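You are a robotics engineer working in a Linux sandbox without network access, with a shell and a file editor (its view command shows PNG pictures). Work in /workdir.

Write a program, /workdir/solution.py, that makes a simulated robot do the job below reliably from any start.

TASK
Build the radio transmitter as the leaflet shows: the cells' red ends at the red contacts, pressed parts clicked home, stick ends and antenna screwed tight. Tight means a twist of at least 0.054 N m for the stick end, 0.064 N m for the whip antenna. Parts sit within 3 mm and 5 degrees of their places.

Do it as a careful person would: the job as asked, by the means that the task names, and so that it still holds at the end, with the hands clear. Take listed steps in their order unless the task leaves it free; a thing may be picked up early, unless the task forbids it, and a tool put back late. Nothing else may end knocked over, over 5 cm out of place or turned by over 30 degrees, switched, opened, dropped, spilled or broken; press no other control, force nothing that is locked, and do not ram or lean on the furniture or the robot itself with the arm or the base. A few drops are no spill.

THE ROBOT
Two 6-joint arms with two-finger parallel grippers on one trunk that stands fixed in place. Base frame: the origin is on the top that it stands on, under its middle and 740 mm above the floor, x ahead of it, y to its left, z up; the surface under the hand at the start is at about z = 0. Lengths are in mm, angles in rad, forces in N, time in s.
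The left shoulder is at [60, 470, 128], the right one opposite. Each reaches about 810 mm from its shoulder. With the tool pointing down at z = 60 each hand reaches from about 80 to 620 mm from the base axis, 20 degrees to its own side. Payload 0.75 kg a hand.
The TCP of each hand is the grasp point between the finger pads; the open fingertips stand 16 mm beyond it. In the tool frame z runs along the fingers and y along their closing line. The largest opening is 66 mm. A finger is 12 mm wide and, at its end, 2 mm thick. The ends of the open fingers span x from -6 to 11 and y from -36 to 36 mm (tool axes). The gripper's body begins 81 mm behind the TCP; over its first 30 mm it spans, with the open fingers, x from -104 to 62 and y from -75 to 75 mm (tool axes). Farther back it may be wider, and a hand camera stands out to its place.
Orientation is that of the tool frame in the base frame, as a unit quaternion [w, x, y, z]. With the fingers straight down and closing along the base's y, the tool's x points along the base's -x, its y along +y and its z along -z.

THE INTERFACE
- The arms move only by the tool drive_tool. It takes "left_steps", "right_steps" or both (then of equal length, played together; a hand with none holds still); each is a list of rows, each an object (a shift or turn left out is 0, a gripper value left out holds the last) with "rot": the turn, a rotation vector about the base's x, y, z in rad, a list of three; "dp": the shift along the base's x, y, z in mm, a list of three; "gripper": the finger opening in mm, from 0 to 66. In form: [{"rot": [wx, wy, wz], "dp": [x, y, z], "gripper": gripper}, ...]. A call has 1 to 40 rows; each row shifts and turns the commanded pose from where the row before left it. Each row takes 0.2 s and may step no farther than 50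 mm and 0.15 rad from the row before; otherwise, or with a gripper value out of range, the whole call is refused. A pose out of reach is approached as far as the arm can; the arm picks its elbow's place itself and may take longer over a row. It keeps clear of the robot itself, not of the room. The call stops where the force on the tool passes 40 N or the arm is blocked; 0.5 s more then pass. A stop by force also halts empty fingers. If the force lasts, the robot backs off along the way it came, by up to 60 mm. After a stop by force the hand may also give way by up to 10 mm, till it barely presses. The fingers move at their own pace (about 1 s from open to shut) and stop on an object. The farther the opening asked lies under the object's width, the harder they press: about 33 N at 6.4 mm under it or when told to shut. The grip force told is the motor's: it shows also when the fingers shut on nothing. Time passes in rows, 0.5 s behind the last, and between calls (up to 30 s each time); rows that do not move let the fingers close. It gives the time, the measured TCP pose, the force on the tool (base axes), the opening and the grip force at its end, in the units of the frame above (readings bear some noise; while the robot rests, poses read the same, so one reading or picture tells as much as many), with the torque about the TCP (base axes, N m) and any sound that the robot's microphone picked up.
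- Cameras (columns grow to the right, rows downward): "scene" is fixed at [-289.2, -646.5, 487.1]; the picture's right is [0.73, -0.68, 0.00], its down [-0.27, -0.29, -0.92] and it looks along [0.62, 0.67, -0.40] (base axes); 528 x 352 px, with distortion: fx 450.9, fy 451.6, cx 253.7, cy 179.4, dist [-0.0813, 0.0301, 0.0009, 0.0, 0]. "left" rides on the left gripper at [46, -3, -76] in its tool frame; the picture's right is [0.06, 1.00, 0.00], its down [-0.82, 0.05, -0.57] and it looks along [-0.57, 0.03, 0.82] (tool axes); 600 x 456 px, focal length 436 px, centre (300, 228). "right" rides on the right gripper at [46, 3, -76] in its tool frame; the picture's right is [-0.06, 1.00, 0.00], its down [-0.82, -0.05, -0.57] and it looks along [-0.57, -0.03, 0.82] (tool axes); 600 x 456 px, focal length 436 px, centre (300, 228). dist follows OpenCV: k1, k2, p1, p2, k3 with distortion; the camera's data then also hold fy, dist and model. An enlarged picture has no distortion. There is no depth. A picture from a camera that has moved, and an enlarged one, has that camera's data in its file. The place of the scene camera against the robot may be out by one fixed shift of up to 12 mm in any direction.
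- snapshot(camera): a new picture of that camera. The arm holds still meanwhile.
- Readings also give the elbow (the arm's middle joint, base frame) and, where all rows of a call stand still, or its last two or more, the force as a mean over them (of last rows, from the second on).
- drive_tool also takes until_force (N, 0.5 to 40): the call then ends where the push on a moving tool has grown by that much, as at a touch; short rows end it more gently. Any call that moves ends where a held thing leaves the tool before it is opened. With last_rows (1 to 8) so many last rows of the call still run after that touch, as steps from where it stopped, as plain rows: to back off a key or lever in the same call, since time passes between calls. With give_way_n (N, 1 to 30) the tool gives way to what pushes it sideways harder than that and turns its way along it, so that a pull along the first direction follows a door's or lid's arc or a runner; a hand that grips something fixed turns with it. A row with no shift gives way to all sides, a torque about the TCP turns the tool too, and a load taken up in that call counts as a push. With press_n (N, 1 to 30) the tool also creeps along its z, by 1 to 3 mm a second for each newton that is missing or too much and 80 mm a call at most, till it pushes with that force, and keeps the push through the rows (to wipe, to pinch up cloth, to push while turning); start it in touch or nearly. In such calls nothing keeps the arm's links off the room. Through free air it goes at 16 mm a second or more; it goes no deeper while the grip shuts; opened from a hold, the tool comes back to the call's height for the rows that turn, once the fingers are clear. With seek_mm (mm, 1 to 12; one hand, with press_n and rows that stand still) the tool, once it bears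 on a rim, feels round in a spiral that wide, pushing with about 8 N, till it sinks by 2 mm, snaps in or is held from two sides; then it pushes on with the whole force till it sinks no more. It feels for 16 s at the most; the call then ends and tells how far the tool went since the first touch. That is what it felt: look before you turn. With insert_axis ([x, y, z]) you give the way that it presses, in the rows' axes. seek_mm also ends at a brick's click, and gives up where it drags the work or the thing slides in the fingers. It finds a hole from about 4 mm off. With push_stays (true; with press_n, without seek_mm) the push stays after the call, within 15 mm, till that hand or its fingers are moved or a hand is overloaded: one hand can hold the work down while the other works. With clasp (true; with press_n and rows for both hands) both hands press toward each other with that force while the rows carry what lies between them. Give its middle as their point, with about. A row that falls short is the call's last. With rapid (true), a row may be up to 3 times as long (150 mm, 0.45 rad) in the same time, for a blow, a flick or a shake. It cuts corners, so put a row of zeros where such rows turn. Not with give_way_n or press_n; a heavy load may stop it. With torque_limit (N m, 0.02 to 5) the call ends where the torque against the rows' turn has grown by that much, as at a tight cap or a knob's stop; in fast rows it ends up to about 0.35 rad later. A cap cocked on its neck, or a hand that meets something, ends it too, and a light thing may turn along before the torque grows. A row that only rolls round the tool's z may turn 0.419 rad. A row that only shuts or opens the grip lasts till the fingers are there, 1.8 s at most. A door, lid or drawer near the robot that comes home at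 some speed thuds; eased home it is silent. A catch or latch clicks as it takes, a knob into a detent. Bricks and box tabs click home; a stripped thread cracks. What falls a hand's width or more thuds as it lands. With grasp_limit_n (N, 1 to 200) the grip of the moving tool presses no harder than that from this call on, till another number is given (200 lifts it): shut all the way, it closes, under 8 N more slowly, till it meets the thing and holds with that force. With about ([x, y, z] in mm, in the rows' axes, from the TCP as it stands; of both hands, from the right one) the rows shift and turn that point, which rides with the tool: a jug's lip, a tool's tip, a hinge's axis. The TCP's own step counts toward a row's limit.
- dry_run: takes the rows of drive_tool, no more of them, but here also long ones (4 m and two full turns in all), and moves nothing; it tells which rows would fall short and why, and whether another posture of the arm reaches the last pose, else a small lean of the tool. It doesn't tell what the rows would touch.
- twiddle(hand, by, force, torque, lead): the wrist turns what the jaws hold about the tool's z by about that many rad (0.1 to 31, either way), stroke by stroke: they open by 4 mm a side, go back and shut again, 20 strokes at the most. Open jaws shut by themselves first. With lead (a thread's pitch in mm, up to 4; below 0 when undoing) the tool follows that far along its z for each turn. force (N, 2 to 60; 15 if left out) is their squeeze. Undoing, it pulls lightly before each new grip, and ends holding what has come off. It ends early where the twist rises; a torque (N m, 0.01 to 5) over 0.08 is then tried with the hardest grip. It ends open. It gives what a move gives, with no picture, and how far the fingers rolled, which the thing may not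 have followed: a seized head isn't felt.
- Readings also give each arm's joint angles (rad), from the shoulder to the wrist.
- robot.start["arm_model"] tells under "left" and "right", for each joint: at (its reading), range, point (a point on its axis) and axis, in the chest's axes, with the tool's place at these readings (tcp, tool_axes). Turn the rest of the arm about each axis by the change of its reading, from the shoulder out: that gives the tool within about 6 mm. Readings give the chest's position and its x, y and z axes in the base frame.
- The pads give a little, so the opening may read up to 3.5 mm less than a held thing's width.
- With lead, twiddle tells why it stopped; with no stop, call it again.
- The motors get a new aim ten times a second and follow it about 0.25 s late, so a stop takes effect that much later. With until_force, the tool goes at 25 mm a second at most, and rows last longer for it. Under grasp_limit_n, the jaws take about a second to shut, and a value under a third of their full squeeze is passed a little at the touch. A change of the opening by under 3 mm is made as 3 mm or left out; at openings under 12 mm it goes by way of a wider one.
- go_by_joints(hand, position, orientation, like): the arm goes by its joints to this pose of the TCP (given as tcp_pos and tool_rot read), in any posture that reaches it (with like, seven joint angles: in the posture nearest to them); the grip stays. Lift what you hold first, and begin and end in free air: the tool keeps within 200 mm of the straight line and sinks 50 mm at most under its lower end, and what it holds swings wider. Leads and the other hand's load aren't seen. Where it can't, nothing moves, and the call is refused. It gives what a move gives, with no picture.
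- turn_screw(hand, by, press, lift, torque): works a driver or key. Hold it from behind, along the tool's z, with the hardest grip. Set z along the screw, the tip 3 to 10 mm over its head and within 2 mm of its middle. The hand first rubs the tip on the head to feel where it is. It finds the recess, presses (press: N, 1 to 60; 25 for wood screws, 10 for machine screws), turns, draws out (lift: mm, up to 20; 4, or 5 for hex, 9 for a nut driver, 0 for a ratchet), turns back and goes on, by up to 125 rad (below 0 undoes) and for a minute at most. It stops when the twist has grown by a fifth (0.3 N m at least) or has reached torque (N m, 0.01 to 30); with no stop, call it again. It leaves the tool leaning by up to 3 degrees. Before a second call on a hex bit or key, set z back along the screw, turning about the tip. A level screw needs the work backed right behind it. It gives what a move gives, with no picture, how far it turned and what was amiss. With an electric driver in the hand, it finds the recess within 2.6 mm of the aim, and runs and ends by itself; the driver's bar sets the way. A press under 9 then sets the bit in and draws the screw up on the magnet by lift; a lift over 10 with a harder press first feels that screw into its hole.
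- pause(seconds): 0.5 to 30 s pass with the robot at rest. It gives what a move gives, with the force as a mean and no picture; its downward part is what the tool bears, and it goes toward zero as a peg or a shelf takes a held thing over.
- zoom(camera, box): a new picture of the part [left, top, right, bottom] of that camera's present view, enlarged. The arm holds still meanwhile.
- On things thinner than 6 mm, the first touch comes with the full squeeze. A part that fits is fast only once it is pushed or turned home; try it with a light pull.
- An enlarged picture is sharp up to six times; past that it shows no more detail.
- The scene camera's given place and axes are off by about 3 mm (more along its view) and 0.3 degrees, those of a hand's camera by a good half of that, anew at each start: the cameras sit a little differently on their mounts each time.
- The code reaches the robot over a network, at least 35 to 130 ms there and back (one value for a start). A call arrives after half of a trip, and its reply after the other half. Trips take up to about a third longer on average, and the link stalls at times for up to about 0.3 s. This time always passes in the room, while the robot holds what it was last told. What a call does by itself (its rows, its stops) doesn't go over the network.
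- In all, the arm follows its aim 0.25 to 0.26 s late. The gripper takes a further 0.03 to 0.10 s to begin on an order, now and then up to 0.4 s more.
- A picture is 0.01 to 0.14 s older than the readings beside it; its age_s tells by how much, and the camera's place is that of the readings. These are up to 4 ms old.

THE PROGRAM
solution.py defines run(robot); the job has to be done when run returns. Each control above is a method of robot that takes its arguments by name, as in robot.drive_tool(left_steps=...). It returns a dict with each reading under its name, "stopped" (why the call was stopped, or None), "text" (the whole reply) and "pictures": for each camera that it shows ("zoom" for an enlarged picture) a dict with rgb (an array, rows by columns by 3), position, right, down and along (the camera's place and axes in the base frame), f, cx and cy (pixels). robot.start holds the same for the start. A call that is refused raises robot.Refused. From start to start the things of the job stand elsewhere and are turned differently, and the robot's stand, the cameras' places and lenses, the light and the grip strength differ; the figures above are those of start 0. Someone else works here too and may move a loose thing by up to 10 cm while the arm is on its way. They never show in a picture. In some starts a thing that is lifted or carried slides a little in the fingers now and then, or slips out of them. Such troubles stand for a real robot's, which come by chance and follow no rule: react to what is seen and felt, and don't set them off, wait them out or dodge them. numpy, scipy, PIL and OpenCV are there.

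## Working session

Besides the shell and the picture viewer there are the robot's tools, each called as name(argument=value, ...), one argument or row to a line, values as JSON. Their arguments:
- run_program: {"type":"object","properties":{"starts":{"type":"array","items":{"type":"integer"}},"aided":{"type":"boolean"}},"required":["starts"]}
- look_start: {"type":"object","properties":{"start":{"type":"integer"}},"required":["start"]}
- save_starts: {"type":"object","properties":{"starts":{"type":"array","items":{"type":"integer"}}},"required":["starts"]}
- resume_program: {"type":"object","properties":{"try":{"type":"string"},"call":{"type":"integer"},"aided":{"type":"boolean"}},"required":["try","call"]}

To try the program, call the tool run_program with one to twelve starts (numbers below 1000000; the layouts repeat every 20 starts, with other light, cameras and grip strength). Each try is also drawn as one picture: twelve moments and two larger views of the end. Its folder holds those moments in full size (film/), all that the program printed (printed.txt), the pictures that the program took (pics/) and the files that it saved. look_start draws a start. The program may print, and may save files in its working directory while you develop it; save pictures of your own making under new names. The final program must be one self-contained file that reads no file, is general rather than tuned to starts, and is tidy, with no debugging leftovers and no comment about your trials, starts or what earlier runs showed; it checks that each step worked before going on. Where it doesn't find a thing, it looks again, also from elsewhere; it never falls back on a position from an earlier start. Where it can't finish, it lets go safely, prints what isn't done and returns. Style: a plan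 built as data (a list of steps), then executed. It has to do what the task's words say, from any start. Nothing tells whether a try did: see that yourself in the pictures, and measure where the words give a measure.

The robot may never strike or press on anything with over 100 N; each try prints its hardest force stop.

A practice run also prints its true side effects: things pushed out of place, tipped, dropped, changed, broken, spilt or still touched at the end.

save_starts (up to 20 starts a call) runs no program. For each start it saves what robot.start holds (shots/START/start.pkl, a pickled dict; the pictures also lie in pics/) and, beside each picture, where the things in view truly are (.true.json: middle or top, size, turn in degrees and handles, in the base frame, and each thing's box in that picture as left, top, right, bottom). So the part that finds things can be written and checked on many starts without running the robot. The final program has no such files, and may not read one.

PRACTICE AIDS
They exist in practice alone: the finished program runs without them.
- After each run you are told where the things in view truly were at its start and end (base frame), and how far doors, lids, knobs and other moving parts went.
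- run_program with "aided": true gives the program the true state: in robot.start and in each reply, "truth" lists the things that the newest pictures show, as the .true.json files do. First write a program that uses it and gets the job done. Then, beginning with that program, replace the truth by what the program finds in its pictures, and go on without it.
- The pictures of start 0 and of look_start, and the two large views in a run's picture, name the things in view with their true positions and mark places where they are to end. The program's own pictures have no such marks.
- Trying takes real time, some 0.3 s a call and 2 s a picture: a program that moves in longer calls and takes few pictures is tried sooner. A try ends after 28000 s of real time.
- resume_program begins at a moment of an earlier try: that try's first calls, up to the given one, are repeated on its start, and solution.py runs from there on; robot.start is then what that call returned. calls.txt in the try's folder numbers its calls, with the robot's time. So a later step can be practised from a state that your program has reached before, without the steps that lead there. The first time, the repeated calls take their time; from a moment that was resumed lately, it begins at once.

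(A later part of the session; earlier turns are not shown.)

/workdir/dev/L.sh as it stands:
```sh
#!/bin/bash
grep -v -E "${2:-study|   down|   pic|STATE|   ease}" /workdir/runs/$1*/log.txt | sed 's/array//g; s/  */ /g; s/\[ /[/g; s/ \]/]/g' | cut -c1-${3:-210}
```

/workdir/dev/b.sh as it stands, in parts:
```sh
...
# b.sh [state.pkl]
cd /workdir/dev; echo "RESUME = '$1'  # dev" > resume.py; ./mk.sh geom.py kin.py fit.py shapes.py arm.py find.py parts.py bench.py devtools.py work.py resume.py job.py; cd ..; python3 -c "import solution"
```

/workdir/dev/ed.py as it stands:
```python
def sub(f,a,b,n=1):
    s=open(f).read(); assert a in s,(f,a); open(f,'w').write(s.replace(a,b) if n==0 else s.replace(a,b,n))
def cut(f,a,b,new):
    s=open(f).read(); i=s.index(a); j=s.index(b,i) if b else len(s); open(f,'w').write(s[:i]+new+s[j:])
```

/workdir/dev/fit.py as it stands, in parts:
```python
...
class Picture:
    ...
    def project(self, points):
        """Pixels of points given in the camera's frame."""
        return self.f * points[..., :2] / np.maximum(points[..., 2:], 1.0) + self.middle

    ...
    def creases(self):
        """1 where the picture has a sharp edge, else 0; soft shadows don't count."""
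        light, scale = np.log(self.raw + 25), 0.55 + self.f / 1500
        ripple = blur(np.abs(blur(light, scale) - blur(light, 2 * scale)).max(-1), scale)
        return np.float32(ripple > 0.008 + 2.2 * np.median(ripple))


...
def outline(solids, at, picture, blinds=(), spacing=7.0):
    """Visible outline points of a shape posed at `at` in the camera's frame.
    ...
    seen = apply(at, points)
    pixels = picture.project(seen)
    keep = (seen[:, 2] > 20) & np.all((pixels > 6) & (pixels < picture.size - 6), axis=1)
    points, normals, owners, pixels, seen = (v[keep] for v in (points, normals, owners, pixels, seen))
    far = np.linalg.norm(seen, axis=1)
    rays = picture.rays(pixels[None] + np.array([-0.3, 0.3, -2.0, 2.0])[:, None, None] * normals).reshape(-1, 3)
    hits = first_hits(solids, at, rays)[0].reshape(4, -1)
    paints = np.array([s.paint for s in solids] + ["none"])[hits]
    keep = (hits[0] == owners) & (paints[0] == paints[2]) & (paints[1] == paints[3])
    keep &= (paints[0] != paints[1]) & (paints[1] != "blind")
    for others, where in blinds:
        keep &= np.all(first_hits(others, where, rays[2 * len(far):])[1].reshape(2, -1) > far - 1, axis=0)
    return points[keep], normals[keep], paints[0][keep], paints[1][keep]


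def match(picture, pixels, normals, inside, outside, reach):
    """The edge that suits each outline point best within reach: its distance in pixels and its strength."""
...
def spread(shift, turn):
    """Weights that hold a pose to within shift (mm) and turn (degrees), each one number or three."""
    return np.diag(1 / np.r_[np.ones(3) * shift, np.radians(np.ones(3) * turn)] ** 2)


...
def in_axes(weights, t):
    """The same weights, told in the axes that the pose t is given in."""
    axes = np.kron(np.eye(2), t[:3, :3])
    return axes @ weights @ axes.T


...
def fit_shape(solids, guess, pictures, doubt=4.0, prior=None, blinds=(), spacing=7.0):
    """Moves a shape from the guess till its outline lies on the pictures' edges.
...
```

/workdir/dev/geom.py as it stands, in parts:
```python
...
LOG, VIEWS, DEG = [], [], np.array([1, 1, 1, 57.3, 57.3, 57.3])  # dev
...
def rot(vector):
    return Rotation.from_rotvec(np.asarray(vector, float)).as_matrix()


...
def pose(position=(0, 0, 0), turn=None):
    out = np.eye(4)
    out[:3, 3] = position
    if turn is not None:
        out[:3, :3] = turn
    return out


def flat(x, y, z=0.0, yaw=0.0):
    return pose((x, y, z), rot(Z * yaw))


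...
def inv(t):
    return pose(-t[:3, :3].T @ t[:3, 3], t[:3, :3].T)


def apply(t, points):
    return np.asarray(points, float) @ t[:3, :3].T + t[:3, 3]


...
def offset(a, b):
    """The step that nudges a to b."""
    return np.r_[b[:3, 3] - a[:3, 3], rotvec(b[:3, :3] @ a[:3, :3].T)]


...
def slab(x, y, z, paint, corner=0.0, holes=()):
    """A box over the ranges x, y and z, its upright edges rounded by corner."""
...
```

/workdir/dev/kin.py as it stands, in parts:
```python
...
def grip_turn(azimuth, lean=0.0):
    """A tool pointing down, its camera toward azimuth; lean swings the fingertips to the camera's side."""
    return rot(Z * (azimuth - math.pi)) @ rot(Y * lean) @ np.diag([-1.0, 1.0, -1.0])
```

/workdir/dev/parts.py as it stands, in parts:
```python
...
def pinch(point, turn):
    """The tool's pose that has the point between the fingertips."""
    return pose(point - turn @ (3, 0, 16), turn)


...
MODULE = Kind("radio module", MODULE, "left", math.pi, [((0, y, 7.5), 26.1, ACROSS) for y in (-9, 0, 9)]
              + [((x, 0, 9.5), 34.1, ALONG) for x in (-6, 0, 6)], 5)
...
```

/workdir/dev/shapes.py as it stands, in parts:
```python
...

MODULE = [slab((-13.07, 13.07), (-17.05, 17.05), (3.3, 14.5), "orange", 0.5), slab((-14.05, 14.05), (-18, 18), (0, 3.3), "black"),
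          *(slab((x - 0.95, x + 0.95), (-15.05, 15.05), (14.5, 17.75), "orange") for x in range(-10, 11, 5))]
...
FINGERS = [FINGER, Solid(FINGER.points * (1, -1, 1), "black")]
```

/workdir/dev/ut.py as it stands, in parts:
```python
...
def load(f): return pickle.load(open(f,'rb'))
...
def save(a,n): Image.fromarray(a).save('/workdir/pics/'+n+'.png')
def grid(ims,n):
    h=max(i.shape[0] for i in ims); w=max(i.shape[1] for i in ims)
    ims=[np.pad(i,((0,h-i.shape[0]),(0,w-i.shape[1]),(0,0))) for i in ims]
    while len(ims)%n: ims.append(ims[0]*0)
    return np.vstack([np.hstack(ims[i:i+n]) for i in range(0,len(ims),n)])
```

```bash
cd /workdir; dev/L.sh 031 "study|   down|   pic|   ease|   press|   twist" 200 | head -150; ls runs/031*/ | head -30; head -30 runs/030*/calls.txt; wc -l runs/030*/calls.txt
```

```text
===== look round with the left hand real 0 cpu 0 sim 0
STATE 0 call 0
case? left 0.35 0.82 340 [232. 9.01 7.31] -129.39
===== look round with the right hand real 47 cpu 1 sim 45.2
STATE 1 call 25
case? right 0.38 0.84 359 [237.51 6.99 2.8] -126.31
===== set the case within reach real 74 cpu 3 sim 82.2
STATE 2 call 48
case ease 1.96 [227.62 -0.38 -0.07] -126.33
case goal 255.0 -20.0 180.01 28.99 45.0
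case grasp 0.12 right [-31. 64.5 35.] [1. 0. 0.]
hover [7. 7.] 0.7 265 [-0.21 -0.59 -0.48 -0.03 0.02 0.04] [227.41 -0.97 -0.55] [-0.04 -0.03 -126.29]
gripped 2.5 3 [-1.6 -2.9 3.8]
 SAID right stopped in row 9 (right hand): the force on the tool changed by as much as was asked; the commanded pose now lies on the row's line, as far along as t
set down [0.08 -0.39 -1.2 0.15 0.09 -0.2] [0.9 1.1 -1.4] stopped in row 9 (right hand): the force on the tool changed by as much as was asked; the commanded pose now lies on the row's line, as far alo
case? right 0.47 0.81 331 [256.74 -20.77 -0.25] 179.55
case? left 0.48 0.81 344 [276.15 -18.54 -0.35] 179.32
case? left 0.44 0.82 342 [276.4 -18.32 0.18] 179.28
case ease 10.55 [276.17 -18.21 -0.06] 179.4
===== first cell real 128 cpu 6 sim 136.2
STATE 3 call 81
case? right 0.41 0.85 346 [256.86 -20.51 -0.58] 179.65
candidates [(0.89, 9, ([202., -352.])), (0.88, 9, ([185., -276.]))]
inspect cell 9 [201.8 -352.4 3.] [0.76 0.82 0.06 0.04 0.76 0.82] 115 [199.49 -352.82 5.49] [-1.7 6.06 31.38]
choose -0.15 17.7 [-6. 0. 20.] [-1. 0. 0.] [1. 0. 0.] pick alone 0.31
spot 0.72 [348. -432. 0.]
hover [4.8 7.] 0.77 97 [1.17 -0.1 1.07 -0. 0. 0.1] [200.67 -352.92 6.56] [-1.71 6.06 31.47]
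gripped 16.7 17.7 [-0.9 0.3 3.7]
set down [0.3 0.8 -3.69 -0.28 0.16 -0.42] [-0.4 -0.4 4.7] None
inspect cell 9 [348.18 -431.1 0.] [0.86 0.81 0.12 0.15 0.38 0.34] 84 [344.22 -431.11 0.75] [0.03 0.02 -90.72]
choose -0.39 17.7 [3. -0. 20.] [1. 0. 0.] [1. 0. 0.] pick alone 0.25
spot 0.79 [348. -432. 0.]
hover [7. 7.] 0.95 157 [0.31 -0.55 -3.46 0.68 -0.01 -0.] [344.54 -431.66 -2.71] [0.56 0.56 -90.72]
gripped 16.7 17.7 [1.8 0. 3.8]
 SAID right stopped in row 5 (right hand): the held thing left the tool; the commanded pose is now the measured one
TROUBLE first cell the cell slipped out of the fingers
case? right 0.48 0.81 349 [256.7 -20.65 -0.54] 179.7
case ease 20.54 [256.7 -20.65 -0.54] 179.7
candidates [(0.88, 9, ([185., -276.]))]
inspect cell 9 [185.15 -276.5 3.] [0.76 0.71 0.15 0.13 0.8 0.75] 78 [185.86 -275.77 2.96] [0.01 0.01 -79.08]
choose -0.29 17.7 [3. -0. 20.] [1. 0. 0.] [1. 0. 0.] pick alone -0.34
hover [1.32 1.2] 0.71 108 [1.45 0.12 1.53 0.01 0. 0.13] [187.31 -275.65 4.49] [0.01 0.02 -78.95]
TROUBLE first cell the fingers met something beside the cell
case? right 0.44 0.82 345 [256.84 -20.47 -0.47] 179.66
case ease 20.66 [256.84 -20.47 -0.47] 179.66
candidates [(0.88, 9, ([185., -276.]))]
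inspect cell 9 [185.15 -276.5 3.] [0.76 0.69 0.16 0.13 0.77 0.69] 75 [185.31 -275.95 2.7] [0.01 0.01 -79.07]
choose -0.3 17.7 [3. -0. 20.] [1. 0. 0.] [1. 0. 0.] pick alone -0.34
hover [1.2 1.2] 0.8 118 [1.24 0.35 1.85 0. 0. 0.09] [186.56 -275.6 4.56] [0.01 0.02 -78.98]
gripped 16.7 17.7 [-1.3 -0.7 14.1]
in hand 0.62 115 [0.03 -0.62 -0.2 -0.43 -0.57 0.07] [-2.7 -0.58 21.11] 16.7
sight [0.93] 335 [0.09 -0.4 0.22 -0.02 0.01 0.04]
in hand 0.71 135 [-0.54 -0.07 0.66 -0.18 -0.65 0.78] [-3.24 -0.65 21.77] 16.7
sight [0.87] 320 [-0.21 -0.02 -0.2 -0.04 0.06 0.1]
 SAID right heard: snap
pressed 0.2 ['snap']
sight [0.87] 367 [-0.25 -0.97 0.38 -0.04 -0. -0.1]
set 0.61 120 [-0.04 0.23 0.18 -0.23 -0.05 -0.06]
===== second cell real 272 cpu 15 sim 272.6
STATE 4 call 176
candidates [(0.48, 9, ([205., -327.])), (0.37, 9, ([250., -321.]))]
inspect cell 9 [204.65 -327.5 3.] [0.01 0. 0.02 0.01 -0. -0.] 8 [261.46 -285.87 3.24] [-0. -0. -78.2]
inspect cell 9 [249.65 -321.5 3.] [0.02 0.01 0.01 0. 0.01 0.] 8 [263.48 -284.96 3.] [-0. -0. -81.51]
candidates [(0.84, 9, ([344., -437.]))]
inspect cell 9 [344.2 -437.16 3.] [0.84 0.85 0.08 0.12 0.83 0.76] 108 [340.78 -439.89 -1.55] [-2.22 -2.31 -87.84]
choose -0.56 17.7 [3. -0. 20.] [1. 0. 0.] [1. 0. 0.] pick alone -0.48
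hover [7. 1.2] 0.97 156 [0.41 1.07 -1.1 3.6 0.13 -0.31] [341.19 -438.83 -2.65] [0.54 0.56 -88.17]
gripped 16.7 17.7 [0.5 -0.3 7.3]
in hand 0.63 116 [0.06 -0.52 0.38 -0.52 0.39 -0.17] [-3.17 -0.52 20.2] 16.7
sight [0.91] 272 [0.36 0.85 -0.05 0.06 0.03 -0.04]
in hand 0.66 120 [-0.06 -0.08 -0.86 0.03 -0.76 -0.63] [-3.23 -0.59 19.34] 16.7
sight [0.9] 263 [-0.24 0.31 -0.06 0.02 0.06 0.02]
 SAID right heard: snap
pressed -0.19 ['snap']
sight [0.88] 366 [0.4 0.15 0.2 -0.04 0. -0.1]
set 0.66 139 [0.06 0.21 0.51 -0.18 -0.08 -0.67]
===== radio module real 359 cpu 22 sim 348.5
STATE 5 call 240
case? left 0.5 0.84 345 [276.5 -18.98 -0.11] 179.25
candidates [(0.71, 0.0, ([216., 193.])), (0.51, 0.0, ([193., 289.]))]
inspect radio module 0.0 [215.82 192.73 3.] [0.5 0.47 0. -0. 0.5 0.47] 20 [215.83 192.98 2.99] [-0. 0. 50.]
inspect radio module 0.0 [193.32 288.73 3.] [0.49 0.45 0.34 0.45 -0. -0.] 40 [189.3 308.23 3.04] [0. 0. 5.82]
candidates [(0.7, 0.0, ([215., 194.])), (0.5, 0.0, ([192., 288.])), (0.5, 0.0, ([191., 309.]))]
inspect radio module 0.0 [214.83 193.74 3.] [0.85 0.78 0.18 0.15 0.85 0.79] 85 [215.85 192.59 3.31] [-0.02 0.04 50.19]
choose 0.39 34.1 [3. 0. 25.5] [-1. 0. 0.] [-1. 0. 0.] pick alone 0.36
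hover [7. 7.] 1.0 210 [0.64 0.32 0.69 -0.05 0.09 0.05] [216.49 192.91 4.01] [-0.03 0.14 50.24]
gripped 32.9 34.1 [0.1 -0.3 5.9]
in hand 0.66 189 [1.13 -0.72 -1.05 -0.11 1.02 0.33] [3.75 -0.72 24.12] 32.9
sight [0.81] 404 [-0.29 0.07 -0.27 -0.12 0.02 0.02]
in hand 0.83 235 [-0.6 -0.01 -4.84 1.66 -19.5 0.27] [3.15 -0.73 19.28] 32.9
sight [0.9] 426 [-0.04 0.07 0.19 0. 0.02 0.01]
pressed 8.03 []
in hand 0.83 230 [0.29 0.03 -0.34 -2.42 0.47 -0.98] [3.44 -0.7 18.95] 32.9
sight [0.36 0.73] 347 [5.43 -1.17 -0.08 -0.09 0.04 0.19]
in hand 0.83 227 [-0.03 0.11 0.09 -0.36 -0.02 -0.13] [3.41 -0.59 19.04] 32.9
sight [0.75] 438 [-0.2 0.15 -0.22 -0.03 0.04 0.01]
pressed 6.19 []
TROUBLE radio module the radio module doesn't enter its seat
case? right 0.43 0.82 332 [262.22 -21.62 -0.57] 179.65
case ease 17.62 [262.22 -21.62 -0.57] 179.65
in hand 0.83 226 [-0.14 -0.02 -0.17 0.12 -0.1 0.11] [3.27 -0.61 18.87] 32.9
sight [0.25 0.32 0.32] 164 [1.89 2.25 0.05 -0.09 -0.02 -0.14]
TROUBLE radio module the case is not where it was
case? right 0.46 0.81 336 [262.18 -21.64 -0.5] 179.66
spot 0.6 [114. 144. 0.]
 SAID left stopped in row 4 (left hand): the force on the tool changed by as much as was asked; the commanded pose now lies on the row's line, as far along as th
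set down [-0.79 0.1 6.31 -0.3 0.03 -0.01] [-1. 1.6 0.5] stopped in row 4 (left hand): the force on the tool changed by as much as was asked; the commanded pose now lies on the row's line, as far along
case ease 17.62 [262.22 -21.62 -0.57] 179.65
candidates [(0.5, 0.0, ([192., 288.])), (0.5, 0.0, ([191., 309.]))]
inspect radio module 0.0 [192.33 288.24 3.] [0.5 0.45 -0. -0. 0.32 0.29] 40 [189.52 308.43 3.07] [-0. 0. 5.83]
inspect radio module 0.0 [190.83 309.24 3.] [0.71 0.64 0.31 0.45 0.71 0.64] 62 [188.75 308.84 -0.61] [-0. -0.02 5.78]
choose 0.37 34.1 [3. 0. 25.5] [-1. 0. 0.] [-1. 0. 0.] pick alone 0.36
hover [7. 7.] 0.14 31 [-0.07 0.75 0.2 -0.02 0.01 -0.05] [188.68 309.59 -0.41] [-0.03 -0.01 5.73]
TROUBLE radio module the radio module has moved
case? left 0.5 0.82 327 [281.71 -19.18 0.06] 179.42
case ease 8.79 [281.71 -19.18 0.06] 179.42
case goal 245.0 -20.0 190.01 28.59 15.0
case grasp 0.15 left [-3. -64.5 35.] [1. 0. 0.]
hover [7. 7.] 0.8 350 [-0.02 -0.14 -0.54 -0.04 0.13 -0.04] [281.69 -19.33 -0.48] [0.2 0.07 179.38]
gripped 2.5 3 [0.2 -0.9 6.6]
 SAID left stopped in row 10 (left hand): the force on the tool changed by as much as was asked; the commanded pose now lies on the row's line, as far along as t
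set down [0.13 -0.97 -0.79 -0.14 0.06 0.04] [-0.1 0.7 0.2] stopped in row 10 (left hand): the force on the tool changed by as much as was asked; the commanded pose now lies on the row's line, as far a
case? left 0.47 0.81 327 [244.32 -21.49 0.23] -170.53
case? right 0.42 0.84 333 [225.13 -23.71 -0.42] -170.3
case? right 0.47 0.82 338 [224.67 -23.68 -0.15] -170.28
case ease 2.26 [224.79 -23.49 -0.34] -170.04
case goal 245.0 -20.0 190.01 28.59 15.0
case grasp 0.14 right [-31. 64.5 35.] [1. 0. 0.]
hover [7. 7.] 0.82 310 [-1.06 -1.26 -0.79 -0.13 0.01 0.05] [223.74 -24.75 -1.13] [-0.03 -0.19 -169.99]
gripped 2.5 3 [-0.6 0.3 4.8]
 SAID right stopped in row 9 (right hand): the force on the tool changed by as much as was asked; the commanded pose now lies on the row's line, as far along as t
set down [1.6 -0.7 0.23 0.43 -0.42 0.32] [1.4 1.2 -0.1] stopped in row 9 (right hand): the force on the tool changed by as much as was asked; the commanded pose now lies on the row's line, as far alon
case? right 0.48 0.84 338 [248.29 -21.06 -0.32] -170.39
case? left 0.49 0.83 342 [267.55 -18.8 0.11] -170.82
case? left 0.46 0.82 335 [267.38 -18.77 -0.03] -170.86
case ease 12.3 [267.47 -18.83 -0.12] -170.89
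candidates [(0.5, 0.0, ([192., 288.])), (0.5, 0.0, ([191., 309.]))]
inspect radio module 0.0 [192.36 288.2 3.] [0.52 0.47 0.62 0.56 0.62 0.56] 66 [192.18 286.7 3.17] [-0. 0.18 5.76]
choose 0.37 34.1 [3. 0. 25.5] [-1. 0. 0.] [-1. 0. 0.] pick alone 0.35
hover [7. 7.] 0.58 133 [-0.28 -0.32 5.17 -0.02 0.04 0.07] [191.9 286.37 8.34] [-0.02 0.22 5.83]
gripped 0.0 34.1 [0.2 0.5 1.7]
TROUBLE radio module the fingers missed the radio module
===== end real 632 cpu 38 sim 610.7
calls.txt
film
film.png
log.txt
o001_hover.jpg
o002_inspect.jpg
o003_hover.jpg
o004_inspect.jpg
o005_hover.jpg
o006_inspect.jpg
o007_hover.jpg
o008_inspect.jpg
o009_hover.jpg
o010_hand.jpg
o011_case.jpg
o012_hand.jpg
o013_case.jpg
o014_case.jpg
o015_set.jpg
o016_inspect.jpg
o017_inspect.jpg
o018_inspect.jpg
o019_hover.jpg
o020_hand.jpg
o021_case.jpg
o022_hand.jpg
o023_case.jpg
o024_case.jpg
o025_set.jpg
o026_inspect.jpg
1 2.2 s drive_tool
2 4.4 s drive_tool
3 4.5 s snapshot
4 6.2 s drive_tool
5 6.3 s snapshot
6 12.1 s drive_tool
7 12.3 s snapshot
8 14.6 s drive_tool
9 14.7 s snapshot
10 20.2 s drive_tool
11 20.3 s snapshot
12 27.9 s drive_tool
13 28.0 s snapshot
14 33.9 s drive_tool
15 34.0 s snapshot
16 37.2 s drive_tool
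17 37.3 s snapshot
18 39.0 s drive_tool
19 39.0 s snapshot
20 40.9 s drive_tool
21 41.0 s snapshot
22 42.6 s drive_tool
23 42.7 s snapshot
24 44.3 s drive_tool
25 44.4 s snapshot
26 48.8 s drive_tool
27 51.9 s drive_tool
28 52.0 s snapshot
29 59.0 s drive_tool
30 59.1 s snapshot
956 runs/030_start0/calls.txt
```

```bash
cd /workdir; python3 - <<'E'
L=[l.split() for l in open('runs/030_start0/calls.txt')]
t=[0]+[float(l[1]) for l in L]
def show(a,b):
    print(' '.join('%s%.1f'%('' if L[k][3]=='drive_tool' else L[k][3][0].upper(),t[k+1]-t[k]) for k in range(a,b)))
for a,b in ((0,25),(25,50),(50,86),(86,131),(177,224),(270,313),(449,492),(600,687),(850,956)): show(a,b); print()
E
grep -A75 "===== whip" runs/030_start0/log.txt | sed 's/array//g; s/  */ /g; s/\[ /[/g; s/ \]/]/g' | grep -v pic | cut -c1-150; tail -3 runs/030_start0/log.txt
```

```text
2.2 2.2 S0.1 1.7 S0.1 5.8 S0.2 2.3 S0.1 5.5 S0.1 7.6 S0.1 5.9 S0.1 3.2 S0.1 1.7 S0.0 1.9 S0.1 1.6 S0.1 1.6 S0.1

4.4 3.1 S0.1 7.0 S0.1 5.3 S0.1 4.0 S0.1 3.3 S0.1 6.9 S0.1 2.0 S0.1 1.6 S0.1 1.6 S0.1 1.8 S0.2 1.6 S0.1 1.6 S0.1

6.6 2.8 S0.1 4.8 1.0 Z0.1 0.9 0.9 0.9 1.2 1.4 1.2 1.2 1.0 0.9 0.8 2.1 1.2 1.4 1.2 4.4 S0.2 3.2 S0.1 3.1 S0.1 1.3 3.8 2.8 S0.1 1.4 S0.1 5.2 S0.1 2.9 S0.1

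4.4 Z0.1 4.8 1.2 Z0.1 1.2 0.9 0.8 0.8 0.8 0.8 1.3 1.4 1.4 5.8 1.2 Z0.1 S0.1 0.9 0.8 0.8 Z0.1 S0.1 0.9 0.8 0.8 0.8 0.8 0.8 0.8 1.0 1.1 1.0 1.0 1.0 1.0 1.0 1.0 1.0 1.0 0.9 2.1 1.4 S0.1 Z0.1

1.7 3.2 3.0 S0.1 4.5 Z0.1 3.0 1.0 Z0.1 0.8 0.9 0.8 1.4 1.4 1.4 1.8 1.2 Z0.1 S0.1 0.9 0.8 0.8 Z0.1 S0.1 0.9 0.8 0.8 0.8 0.8 0.8 0.8 1.0 1.0 1.0 1.0 1.0 1.1 1.0 1.2 1.0 1.0 1.0 1.4 1.4 1.5 S0.1 Z0.1

1.9 2.4 Z0.1 8.0 1.0 Z0.1 0.9 0.8 0.8 1.4 1.5 1.5 5.0 1.2 Z0.1 S0.1 1.1 0.9 0.8 Z0.1 S0.5 0.9 0.8 0.8 0.8 0.8 0.8 0.8 1.0 1.0 1.0 1.0 1.0 1.1 1.0 1.0 1.0 1.0 1.4 2.1 1.4 S0.1 Z0.2

1.5 3.6 Z0.1 8.9 1.1 1.2 Z0.0 1.3 0.8 0.8 0.9 0.8 0.8 1.2 1.4 1.4 5.8 1.0 Z0.1 S0.1 1.0 0.8 0.8 Z0.1 S0.1 0.9 0.8 0.8 0.8 1.0 1.0 1.2 1.0 1.0 1.0 1.2 1.0 1.1 1.4 1.2 1.4 S0.1 Z0.2

1.0 1.0 1.2 1.2 7.6 S0.1 1.3 0.8 0.8 0.8 0.8 1.6 1.0 3.6 3.6 3.6 1.0 2.1 1.2 9.0 0.8 S0.1 1.3 0.8 0.8 0.8 0.9 1.4 1.0 3.6 3.6 3.6 1.0 2.1 1.2 9.0 0.9 S0.0 1.3 1.0 0.8 0.8 0.8 1.6 1.0 3.7 2.6 2.6 2.6 1.8 1.0 1.2 1.2 9.0 1.0 S0.1 1.3 0.8 0.8 0.8 0.9 1.6 1.0 2.6 2.6 1.0 1.1 1.0 1.0 2.6 1.0 1.0 1.0 1.2 2.6 1.0 1.1 1.0 1.0 1.0 1.0 1.0 1.0 1.2 1.5 S0.2 Z0.3

2.1 1.2 2.8 S0.1 1.3 0.8 0.8 0.8 0.8 1.6 1.0 3.6 3.6 3.6 1.1 1.6 1.2 9.1 1.0 S0.1 1.5 0.8 0.8 0.8 0.8 1.4 1.0 3.6 3.7 3.6 1.0 2.0 1.3 9.0 1.0 S0.1 1.3 0.8 0.8 0.8 0.8 1.5 1.0 3.6 2.6 2.6 2.6 1.8 1.0 1.6 1.2 9.1 1.0 S0.1 1.3 1.0 0.8 0.8 0.8 1.4 1.0 2.7 2.6 1.0 1.1 1.0 1.0 2.6 2.6 1.0 1.0 1.0 1.1 2.5 1.1 1.0 1.0 1.0 1.0 1.2 1.2 9.0 S0.2 1.3 0.8 0.8 0.8 0.8 1.4 1.0 2.6 1.0 1.0 1.0 1.0 1.0 1.0 1.0 1.0 1.2 1.4 S0.1 Z0.4 1.4 5.4 1.1

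===== whip antenna real 1332 cpu 39 sim 1117.6
STATE 14 call 814
candidates [(0.67, 0.0, ([401., -338.]))]
inspect whip antenna 0.0 [401.42 -338.22 3.] [0.97 0.92 0. -0. 0.97 0.92] 48 [400.95 -339.09 1.59] [0.23 -0.24 2.72]
hover [7. 7.] 0.93 129 [-0.99 0. 2.49 -0.2 -0.27 -1.93] [399.96 -339.09 4.08] [0.02 -0.51 0.8]
 down 15 [0.51 0.19 0.93 0.39 0.22 -0.22] [1. 1.2 3.3]
 down 5 [-0.31 -0.12 0.07 0.26 0.53 -0.34] [1. -0.5 3.1]
 down 0 [0.72 0.21 0.25 0.27 0.5 -0.35] [0.2 -0.4 2.7]
gripped 13.7 15.3 [-0.6 -0.1 3.9]
in hand 0.85 106 [1.84 -0.39 -2.32 -0.26 0.63 0.03] [4.28 -0.31 17.4] 13.7
sight [0.82] 241 [-0.34 0.21 -0.61 -0.04 -0.02 -0.13]
 down 28 [1.05 0.75 1.19 0.21 0.23 -0.57] [0. 0.6 2.9]
 down 20 [0.73 -0.41 -0.17 0.25 0.2 -0.61] [0.3 0.5 2.2]
 down 14 [0.98 -0.04 -0.36 0.15 0.22 -0.64] [0.7 -0.4 2.2]
in hand 0.81 104 [0.95 0.03 -0.05 -0.01 0.79 0.02] [5.23 -0.28 17.35] 13.7
sight [0.65 0.64 0.64] 149 [0.26 0.3 -0.12 -0.04 0.01 0.14]
 down 11.5 [0.38 -0.7 0.18 -0.18 -0.49 -0.17] [-0.2 0.4 3.]
 down 10.6 [-0.68 -0.41 -1.18 -0.37 -0.43 -0.1] [0.4 -1.9 2.3]
 down 9.8 [-0.69 -0.53 -1.14 -0.45 -0.41 -0.1] [-1.8 -5.7 0.]
 down 9.2 [-1.24 -0.92 -1.37 -0.77 -0.24 -0.09] [-2.2 -8.1 -1.1]
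 down 8.7 [-0.71 0.33 0.17 -0.67 -0.28 -0.1] [-2.2 -9.2 0.]
 down 7.5 [-0.41 0.63 0.46 -0.75 -0.26 -0.06] [-2. -8. 0.1]
 down 5.5 [0.83 1.7 2.17 -0.39 -0.37 -0.06] [-0.7 0.2 2.6]
 press 0.46 6.7 [195.13 -10.58] [-1.7 -0.5 3.5] 13.7
 press 1.65 6.21 [195.27 -10.76] [0.7 2.1 8.9] 13.7
 press 3.42 6.01 [195.4 -11.14] [-1.2 -3.3 6.] 13.7
 press 2.89 2.99 [194.84 -12.] [-1.8 -3.3 6.3] 13.7
 press 4.14 2.93 [194.88 -12.03] [-1.1 -2. 11.2] 13.7
 press 6.29 2.95 [194.78 -11.87] [-2.5 -3.9 11.9] 13.7
 press 8.46 2.94 [194.89 -12.03] [-1.1 -4.4 13.5] 13.7
pressed 2.94 []
sight [0.85] 143 [-0.21 -0.69 0.22 0.07 0.11 -0.06]
 down 14 [3.37 1.55 9.5 0.96 -0.07 -0.13] [1. 5.7 0.5]
 down 7 [1.49 0.88 6.36 1.69 -0.38 -0.16] [-0.2 0.7 2.6]
 down 3 [-0.62 -0.84 -0.08 1.67 -0.38 -0.26] [-0.7 0.2 2.4]
 down 0 [-1.06 -0.6 -0.33 1.65 -0.38 -0.31] [0.8 0.6 3.4]
regrip 13.3 [-1.03 -0.66 -1.11 1.5 -0.61 -0.15]
 twist 1.8 0.05 [195.39 -10.73 54.62] [-0.5 -4.6 7.9] 13.3
 twist 3.6 -0.01 [202.65 -12.88 53.88] [2.1 4.4 10.9] 13.3
 twist 5.4 -0.04 [199.04 -19.22 52.71] [1.2 1.6 11.2] 13.1
sight [0.87] 136 [-0.25 0.16 0.07 0.06 0.06 0.14]
 down 14 [-0.39 1.57 5.54 0.45 -0.2 0.34] [-0.5 0.4 3.]
 down 7 [-0.21 0.75 0.01 0.48 -0.18 0.27] [0. 1.6 2.9]
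 down 3 [-0.12 0.15 0.25 0.5 -0.2 0.25] [0.1 0.5 4.]
 down 0 [0.68 -0.15 0.1 0.42 -0.19 0.16] [-0.6 1.6 4.7]
regrip 13.3 [0.11 0.09 -1.57 0.32 -0.15 -0.06]
 twist 7.2 0.05 [196.73 -12.24 54.35] [0.4 4.6 9.6] 13.3
 twist 9.0 0.02 [201.99 -13.98 53.29] [3.6 7.5 10.5] 13.4
 twist 10.8 -0.02 [199.8 -19.17 51.96] [0.1 2. 7.3] 13.1
sight [0.84] 139 [-0.32 -0.34 0.02 0.08 0.05 0.2]
 down 14 [-0.29 3.08 5.78 0.72 -0.39 0.29] [-0.2 0.6 2.9]
 down 7 [-0.69 0.49 0.12 0.77 -0.38 0.24] [-0.3 0.7 2.2]
 down 3 [0.82 -0.46 -0.59 0.71 -0.38 0.04] [-0.6 -1.1 2.2]
 down 0 [0.79 -0.92 0.86 0.71 -0.38 0.03] [0.2 0.4 2.7]
regrip 13.3 [-0.42 -0.57 0.06 0.68 -0.47 0.15]
 twist 12.6 -0.03 [195.93 -11.71 55.94] [-0.9 -4. 7.3] 13.3
 twist 13.65 0.01 [200.18 -11.41 55.46] [-0.6 -1.8 6.2] 13.3
 twist 14.7 0.04 [202.88 -14.64 55.22] [1.2 6.1 11.5] 13.3
 twist 15.75 0.02 [201.49 -18.85 54.91] [0.3 3.5 10.4] 13.3
 twist 16.23 0.03 [199.33 -19.33 54.54] [-1.3 -1.1 6.8] 13.3
sight [0.81] 135 [0.22 -0.24 -0.13 0.07 0.06 0.06]
 down 14 [-0.77 1.52 12.26 1.36 -0.69 0.15] [0.3 2.3 3.4]
 down 7 [-1.06 0.66 2.47 1.45 -0.71 0.16] [0.1 0.8 3.2]
 down 3 [-0.32 0.02 -0.78 1.54 -0.74 0.17] [-0.1 -0.2 2.4]
 down 0 [0.41 -0.18 -0.51 1.55 -0.74 0.07] [-0.5 0.2 2.8]
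set 0.88 136 [ 0.43  0.36 -0.34 -0.96  0.15 -0.07]
      pic 125
===== end real 1634 cpu 41 sim 1332.2
```

```bash
cd /workdir; ls runs/031_start1/pics | sed -n 1,200p | grep png | tr '\n' ' '; ls runs/031_start1/*inspect* runs/030_start0/*inspect* | sed 's/.*start//' | tr '\n' ' '; cat dev/ut.py; cat runs/031_start1/printed.txt
```

```text
000_left.png 000_right.png 000_scene.png 003_left.png 006_left.png 009_left.png 011_left.png 014_left.png 017_left.png 020_left.png 022_left.png 025_left.png 027_left.png 029_left.png 032_left.png 036_right.png 038_right.png 041_right.png 043_right.png 046_right.png 048_right.png 050_right.png 053_right.png 055_right.png 057_right.png 060_right.png 064_zoom.png 083_right.png 086_right.png 088_right.png 093_left.png 095_left.png 098_left.png 100_left.png 105_right.png 108_zoom.png 111_zoom.png 131_zoom.png 135_zoom.png 145_right.png 147_zoom.png 151_zoom.png 161_right.png 163_zoom.png 166_zoom.png 180_zoom.png 181_right.png 185_zoom.png 186_right.png 206_right.png 207_zoom.png 211_zoom.png 213_zoom.png 215_right.png 217_right.png 219_right.png 221_right.png 223_right.png 226_right.png 228_zoom.png 231_zoom.png 244_zoom.png 245_right.png 249_zoom.png 250_right.png 275_right.png 276_zoom.png 280_left.png 282_zoom.png 285_zoom.png 287_left.png 289_left.png 291_left.png 293_left.png 295_left.png 297_left.png 299_zoom.png 303_zoom.png 312_zoom.png 313_left.png 317_zoom.png 318_left.png 335_zoom.png 336_left.png 340_zoom.png 341_left.png 360_right.png 365_zoom.png 366_left.png 371_right.png 383_zoom.png 385_zoom.png 388_zoom.png 391_left.png 394_zoom.png 411_left.png 413_left.png 415_left.png 420_right.png 422_right.png 0/o002_inspect.jpg 0/o010_inspect.jpg 0/o018_inspect.jpg 0/o026_inspect.jpg 0/o034_inspect.jpg 0/o042_inspect.jpg 0/o050_inspect.jpg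 0/o058_inspect.jpg 0/o066_inspect.jpg 0/o074_inspect.jpg 0/o078_inspect.jpg 0/o082_inspect.jpg 0/o086_inspect.jpg 0/o087_inspect.jpg 0/o099_inspect.jpg 0/o100_inspect.jpg 0/o101_inspect.jpg 0/o113_inspect.jpg 1/o002_inspect.jpg 1/o004_inspect.jpg 1/o006_inspect.jpg 1/o008_inspect.jpg 1/o016_inspect.jpg 1/o017_inspect.jpg 1/o018_inspect.jpg 1/o026_inspect.jpg 1/o027_inspect.jpg 1/o028_inspect.jpg 1/o040_inspect.jpg 1/o041_inspect.jpg 1/o045_inspect.jpg import pickle,numpy as np,cv2
from PIL import Image
def load(f): return pickle.load(open(f,'rb'))
def quad(d):
    z=[p['rgb'] for p in d['zooms']]
    return np.vstack([np.hstack(z[:2]),np.hstack(z[2:4])])
def save(a,n): Image.fromarray(a).save('/workdir/pics/'+n+'.png')
def grid(ims,n):
    h=max(i.shape[0] for i in ims); w=max(i.shape[1] for i in ims)
    ims=[np.pad(i,((0,h-i.shape[0]),(0,w-i.shape[1]),(0,0))) for i in ims]
    while len(ims)%n: ims.append(ims[0]*0)
    return np.vstack([np.hstack(ims[i:i+n]) for i in range(0,len(ims),n)])
first cell: the cell slipped out of the fingers
first cell: the fingers met something beside the cell
radio module: the radio module doesn't enter its seat
radio module: the case is not where it was
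radio module: the radio module has moved
radio module: the fingers missed the radio module
not done: radio module, red gimbal, blue gimbal, face plate, screen, first trim knob, second trim knob, first stick end, second stick end, whip antenna
```

```bash
cd /workdir/dev; cat > t_cr.py <<'E'
import sys,json,glob
from fit import *
from ut import *
ims=[]
for f in sys.argv[1:]:
    f=glob.glob('../runs/%s*/pics/%s_zoom.png'%tuple(f.split(':')))[0]
    d=json.load(open(f[:-4]+'.json')); d['rgb']=np.array(Image.open(f).convert('RGB')); p=Picture(d)
    c=p.creases()>0.5; im=d['rgb'].copy(); im[c]=im[c]*0.5+np.array([127,0,127])
    ims+= [cv2.resize(x,None,fx=.6,fy=.6,interpolation=cv2.INTER_AREA) for x in (d['rgb'],im)]
save(grid(ims,4),'a')
E
python3 t_cr.py 031:108 031:147 031:228 031:131 031:282 031:299
```

```text
(no output)
```

View /workdir/pics/a.png

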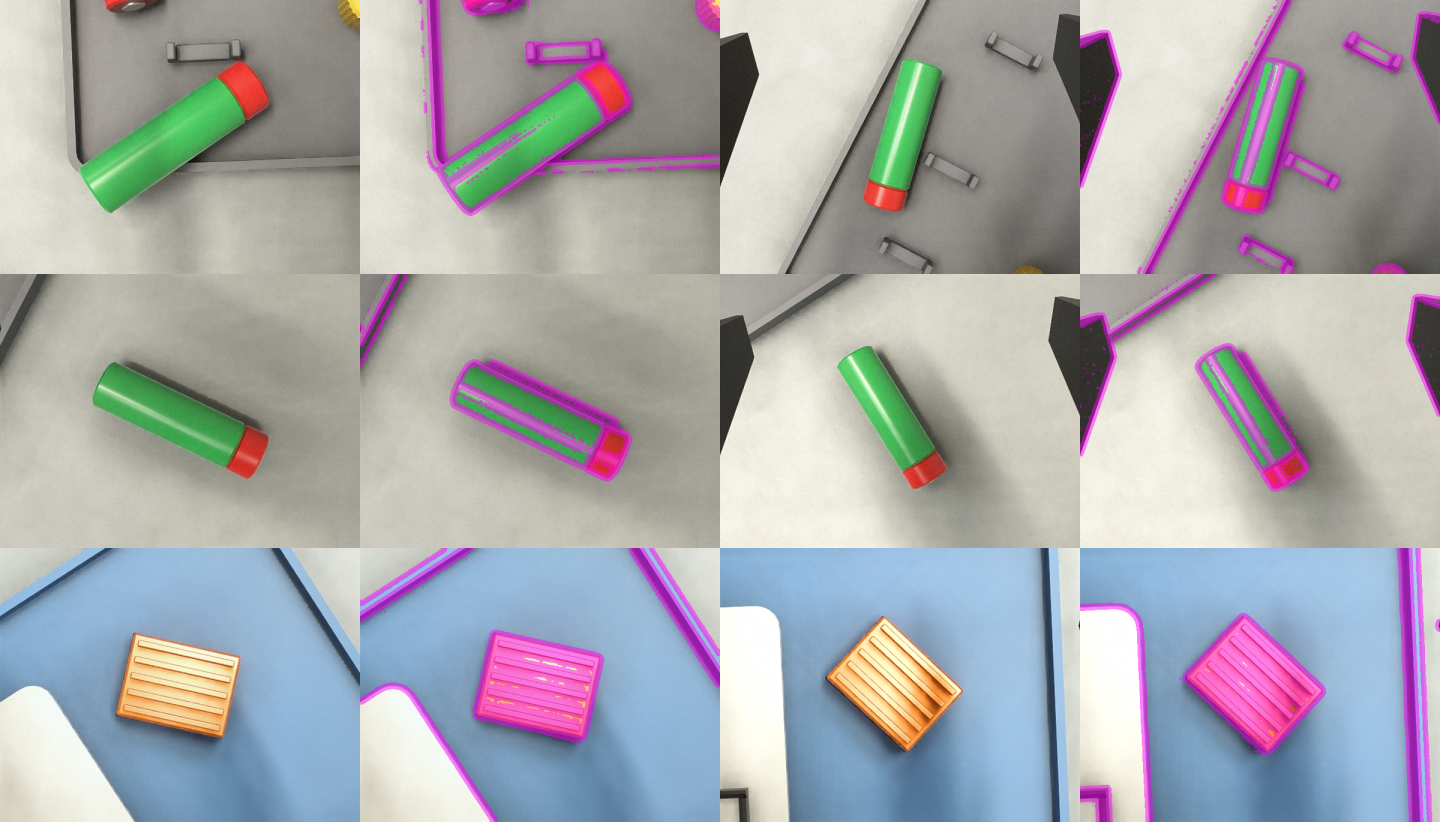

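```bash
cd /workdir; ls shots | tr '\n' ' '; python3 - <<'E'
import json,glob
for s in range(20):
    T={}
    for f in glob.glob(f'shots/{s}/pics/*.true.json'):
        d=json.load(open(f))
        d=d if isinstance(d,list) else d.get('things',d)
        for t in d: T[t['name']]=t
    if s==1: print([ (k,{a:b for a,b in v.items() if a not in('name','box')}) for k,v in T.items()][:3]); print(list(T))
    print(s,[(k[:9],[round(x) for x in v.get('middle',v.get('top'))],round(v.get('turn',0) if not isinstance(v.get('turn',0),list) else 0)) for k,v in T.items() if 'cell' in k or 'case' in k])
E
```

```text
0 1 10 11 12 13 14 15 16 17 18 19 2 3 4 5 6 7 8 9 Traceback (most recent call last):
  File "<stdin>", line 9, in <module>
TypeError: 'NoneType' object is not iterable
```

View /workdir/runs/031_start1/film.png

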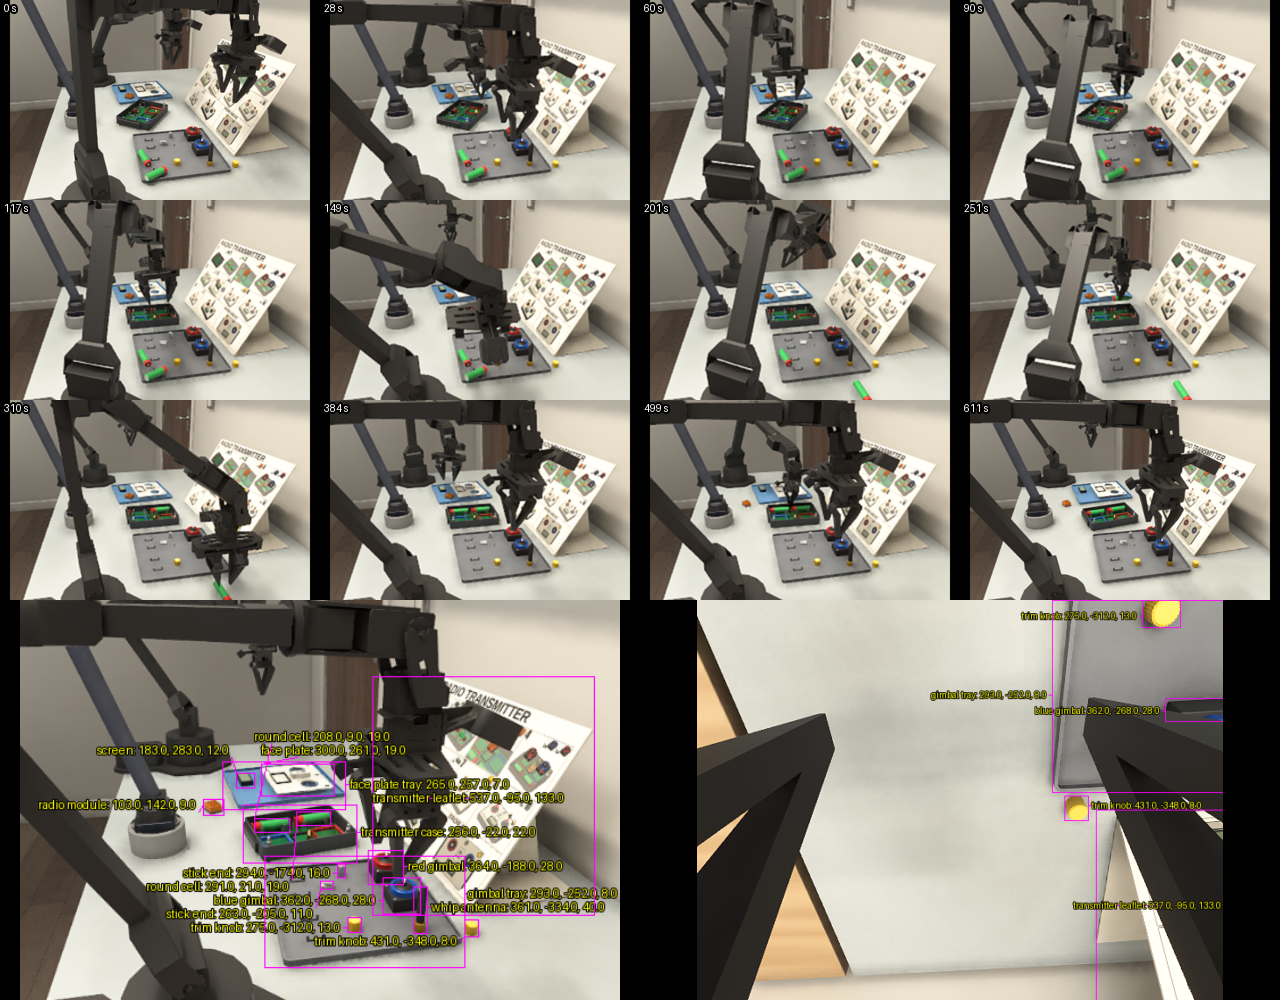

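```bash
cd /workdir/dev; python3 - <<'E'
from ed import *
sub('shapes.py','slab((-14.05, 14.05), (-18, 18), (0, 3.3), "black")','slab((-14.05, 14.05), (-18, 18), (0, 3.3), "blue")')
sub('fit.py','keep = (hits[0] == owners) & (paints[0] == paints[2]) & (paints[1] == paints[3])','keep = (hits[0] == owners) & (paints[0] == paints[2]) & ((paints[1] == paints[3]) | (paints[0] == "orange"))')
E
cat > t_mod.py <<'E'
import sys,json,glob
from parts import *
from ut import *
import pickle
def pic(f):
    f=glob.glob('../runs/%s*/pics/%s_*.png'%tuple(f.split(':')))[0]
    d=json.load(open(f[:-4]+'.json')); d['rgb']=np.array(Image.open(f).convert('RGB')); return d
def over(d,solids,found,blinds):
    p=Picture(d); im=d['rgb'].copy(); P,N,a,b=outline(solids,found.at,p,blinds,5)
    px=p.project(apply(found.at,P)); sh,st=match(p,px,N,a,b,2.5)
    for q,s,t in zip(px,sh,st): cv2.circle(im,(int(q[0]),int(q[1])),1,(0,255,255) if (t>0.05 and abs(s)<1+p.f/1500) else (255,0,255),-1)
    return cv2.resize(im,None,fx=.75,fy=.75,interpolation=cv2.INTER_AREA)
mount=pose([46,-3,-76],Rotation.from_matrix(np.array([[0.06,1,0],[-.82,.05,-.57],[-.57,.03,.82]]).T).as_matrix())
if __name__=='__main__':
  tool=inv(mount); blinds=[([f],tool@flat(0,s*(32.9/2-1.5),1.5)) for f,s in zip(FINGERS,(1,-1))]
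  ih=inv(pinch((0,0,9.5),grip_turn(math.pi))); ih[:3,3]=3.75,-.72,24.12
  ims=[]
  for f in '031:312','031:317':
    d=pic(f); p=Picture(d); fits=[]
    for drop in 0,4:
      for turn in 0,-.15,.15,-.35,.35:
        g=tool@pose((3,0,14+drop),rot(Y*turn))@pose((-3,0,-14))@ih
        r=fit_shape(MODULE.solids,g,[p],4 if fits else 2.5,(g,in_axes(spread((3,1,3),(2,6,2)) if fits else spread((2,1,1.2),(2,3,2)),tool)),blinds,5); fits.append(r)
        print(f,drop,turn,round(r.share,2),r.count,offset(ih,mount@r.at)*DEG)
    ims+=[over(d,MODULE.solids,r,blinds) for r in (fits[0],max(fits,key=lambda f:f.share))]
  save(grid(ims,4),'a')
E
python3 t_mod.py
```

```text
031:312 0 0 0.98 284 [-0.18  0.3   1.12  0.12  2.08  0.2 ]
031:312 0 -0.15 0.97 281 [-0.18  0.31  1.13  0.1   2.09  0.19]
031:312 0 0.15 0.98 281 [-0.17  0.3   1.16  0.09  2.26  0.19]
031:312 0 -0.35 0.97 278 [-0.19  0.31  1.1   0.09  1.93  0.19]
031:312 0 0.35 0.98 282 [-0.16  0.3   1.17  0.08  2.39  0.19]
031:312 4 0 0.98 282 [-0.18  0.31  1.15  0.09  2.18  0.19]
031:312 4 -0.15 0.98 281 [-0.18  0.31  1.14  0.1   2.1   0.19]
031:312 4 0.15 0.98 281 [-0.17  0.3   1.16  0.09  2.28  0.19]
031:312 4 -0.35 0.97 277 [-0.19  0.31  1.09  0.1   1.94  0.19]
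031:312 4 0.35 0.98 281 [-0.16  0.31  1.18  0.07  2.41  0.18]
031:317 0 0 0.81 232 [ 0.24  0.2  -0.49  1.52  1.65  0.62]
031:317 0 -0.15 0.83 239 [ 0.25  0.27 -0.52  1.29  1.57  0.54]
031:317 0 0.15 0.83 237 [ 0.24  0.08 -0.44  1.89  1.79  0.76]
031:317 0 -0.35 0.6 166 [ -0.98   0.32  -3.07   1.16 -16.4    0.27]
031:317 0 0.35 0.83 238 [ 0.25  0.09 -0.43  1.82  1.92  0.74]
031:317 4 0 0.83 236 [ 0.24  0.11 -0.45  1.78  1.76  0.72]
031:317 4 -0.15 0.84 239 [ 0.25  0.28 -0.5   1.26  1.61  0.53]
031:317 4 0.15 0.83 238 [ 0.25  0.09 -0.44  1.84  1.83  0.74]
031:317 4 -0.35 0.83 239 [ 0.24  0.28 -0.53  1.27  1.46  0.53]
031:317 4 0.35 0.84 239 [ 0.25  0.08 -0.41  1.88  1.97  0.76]
```

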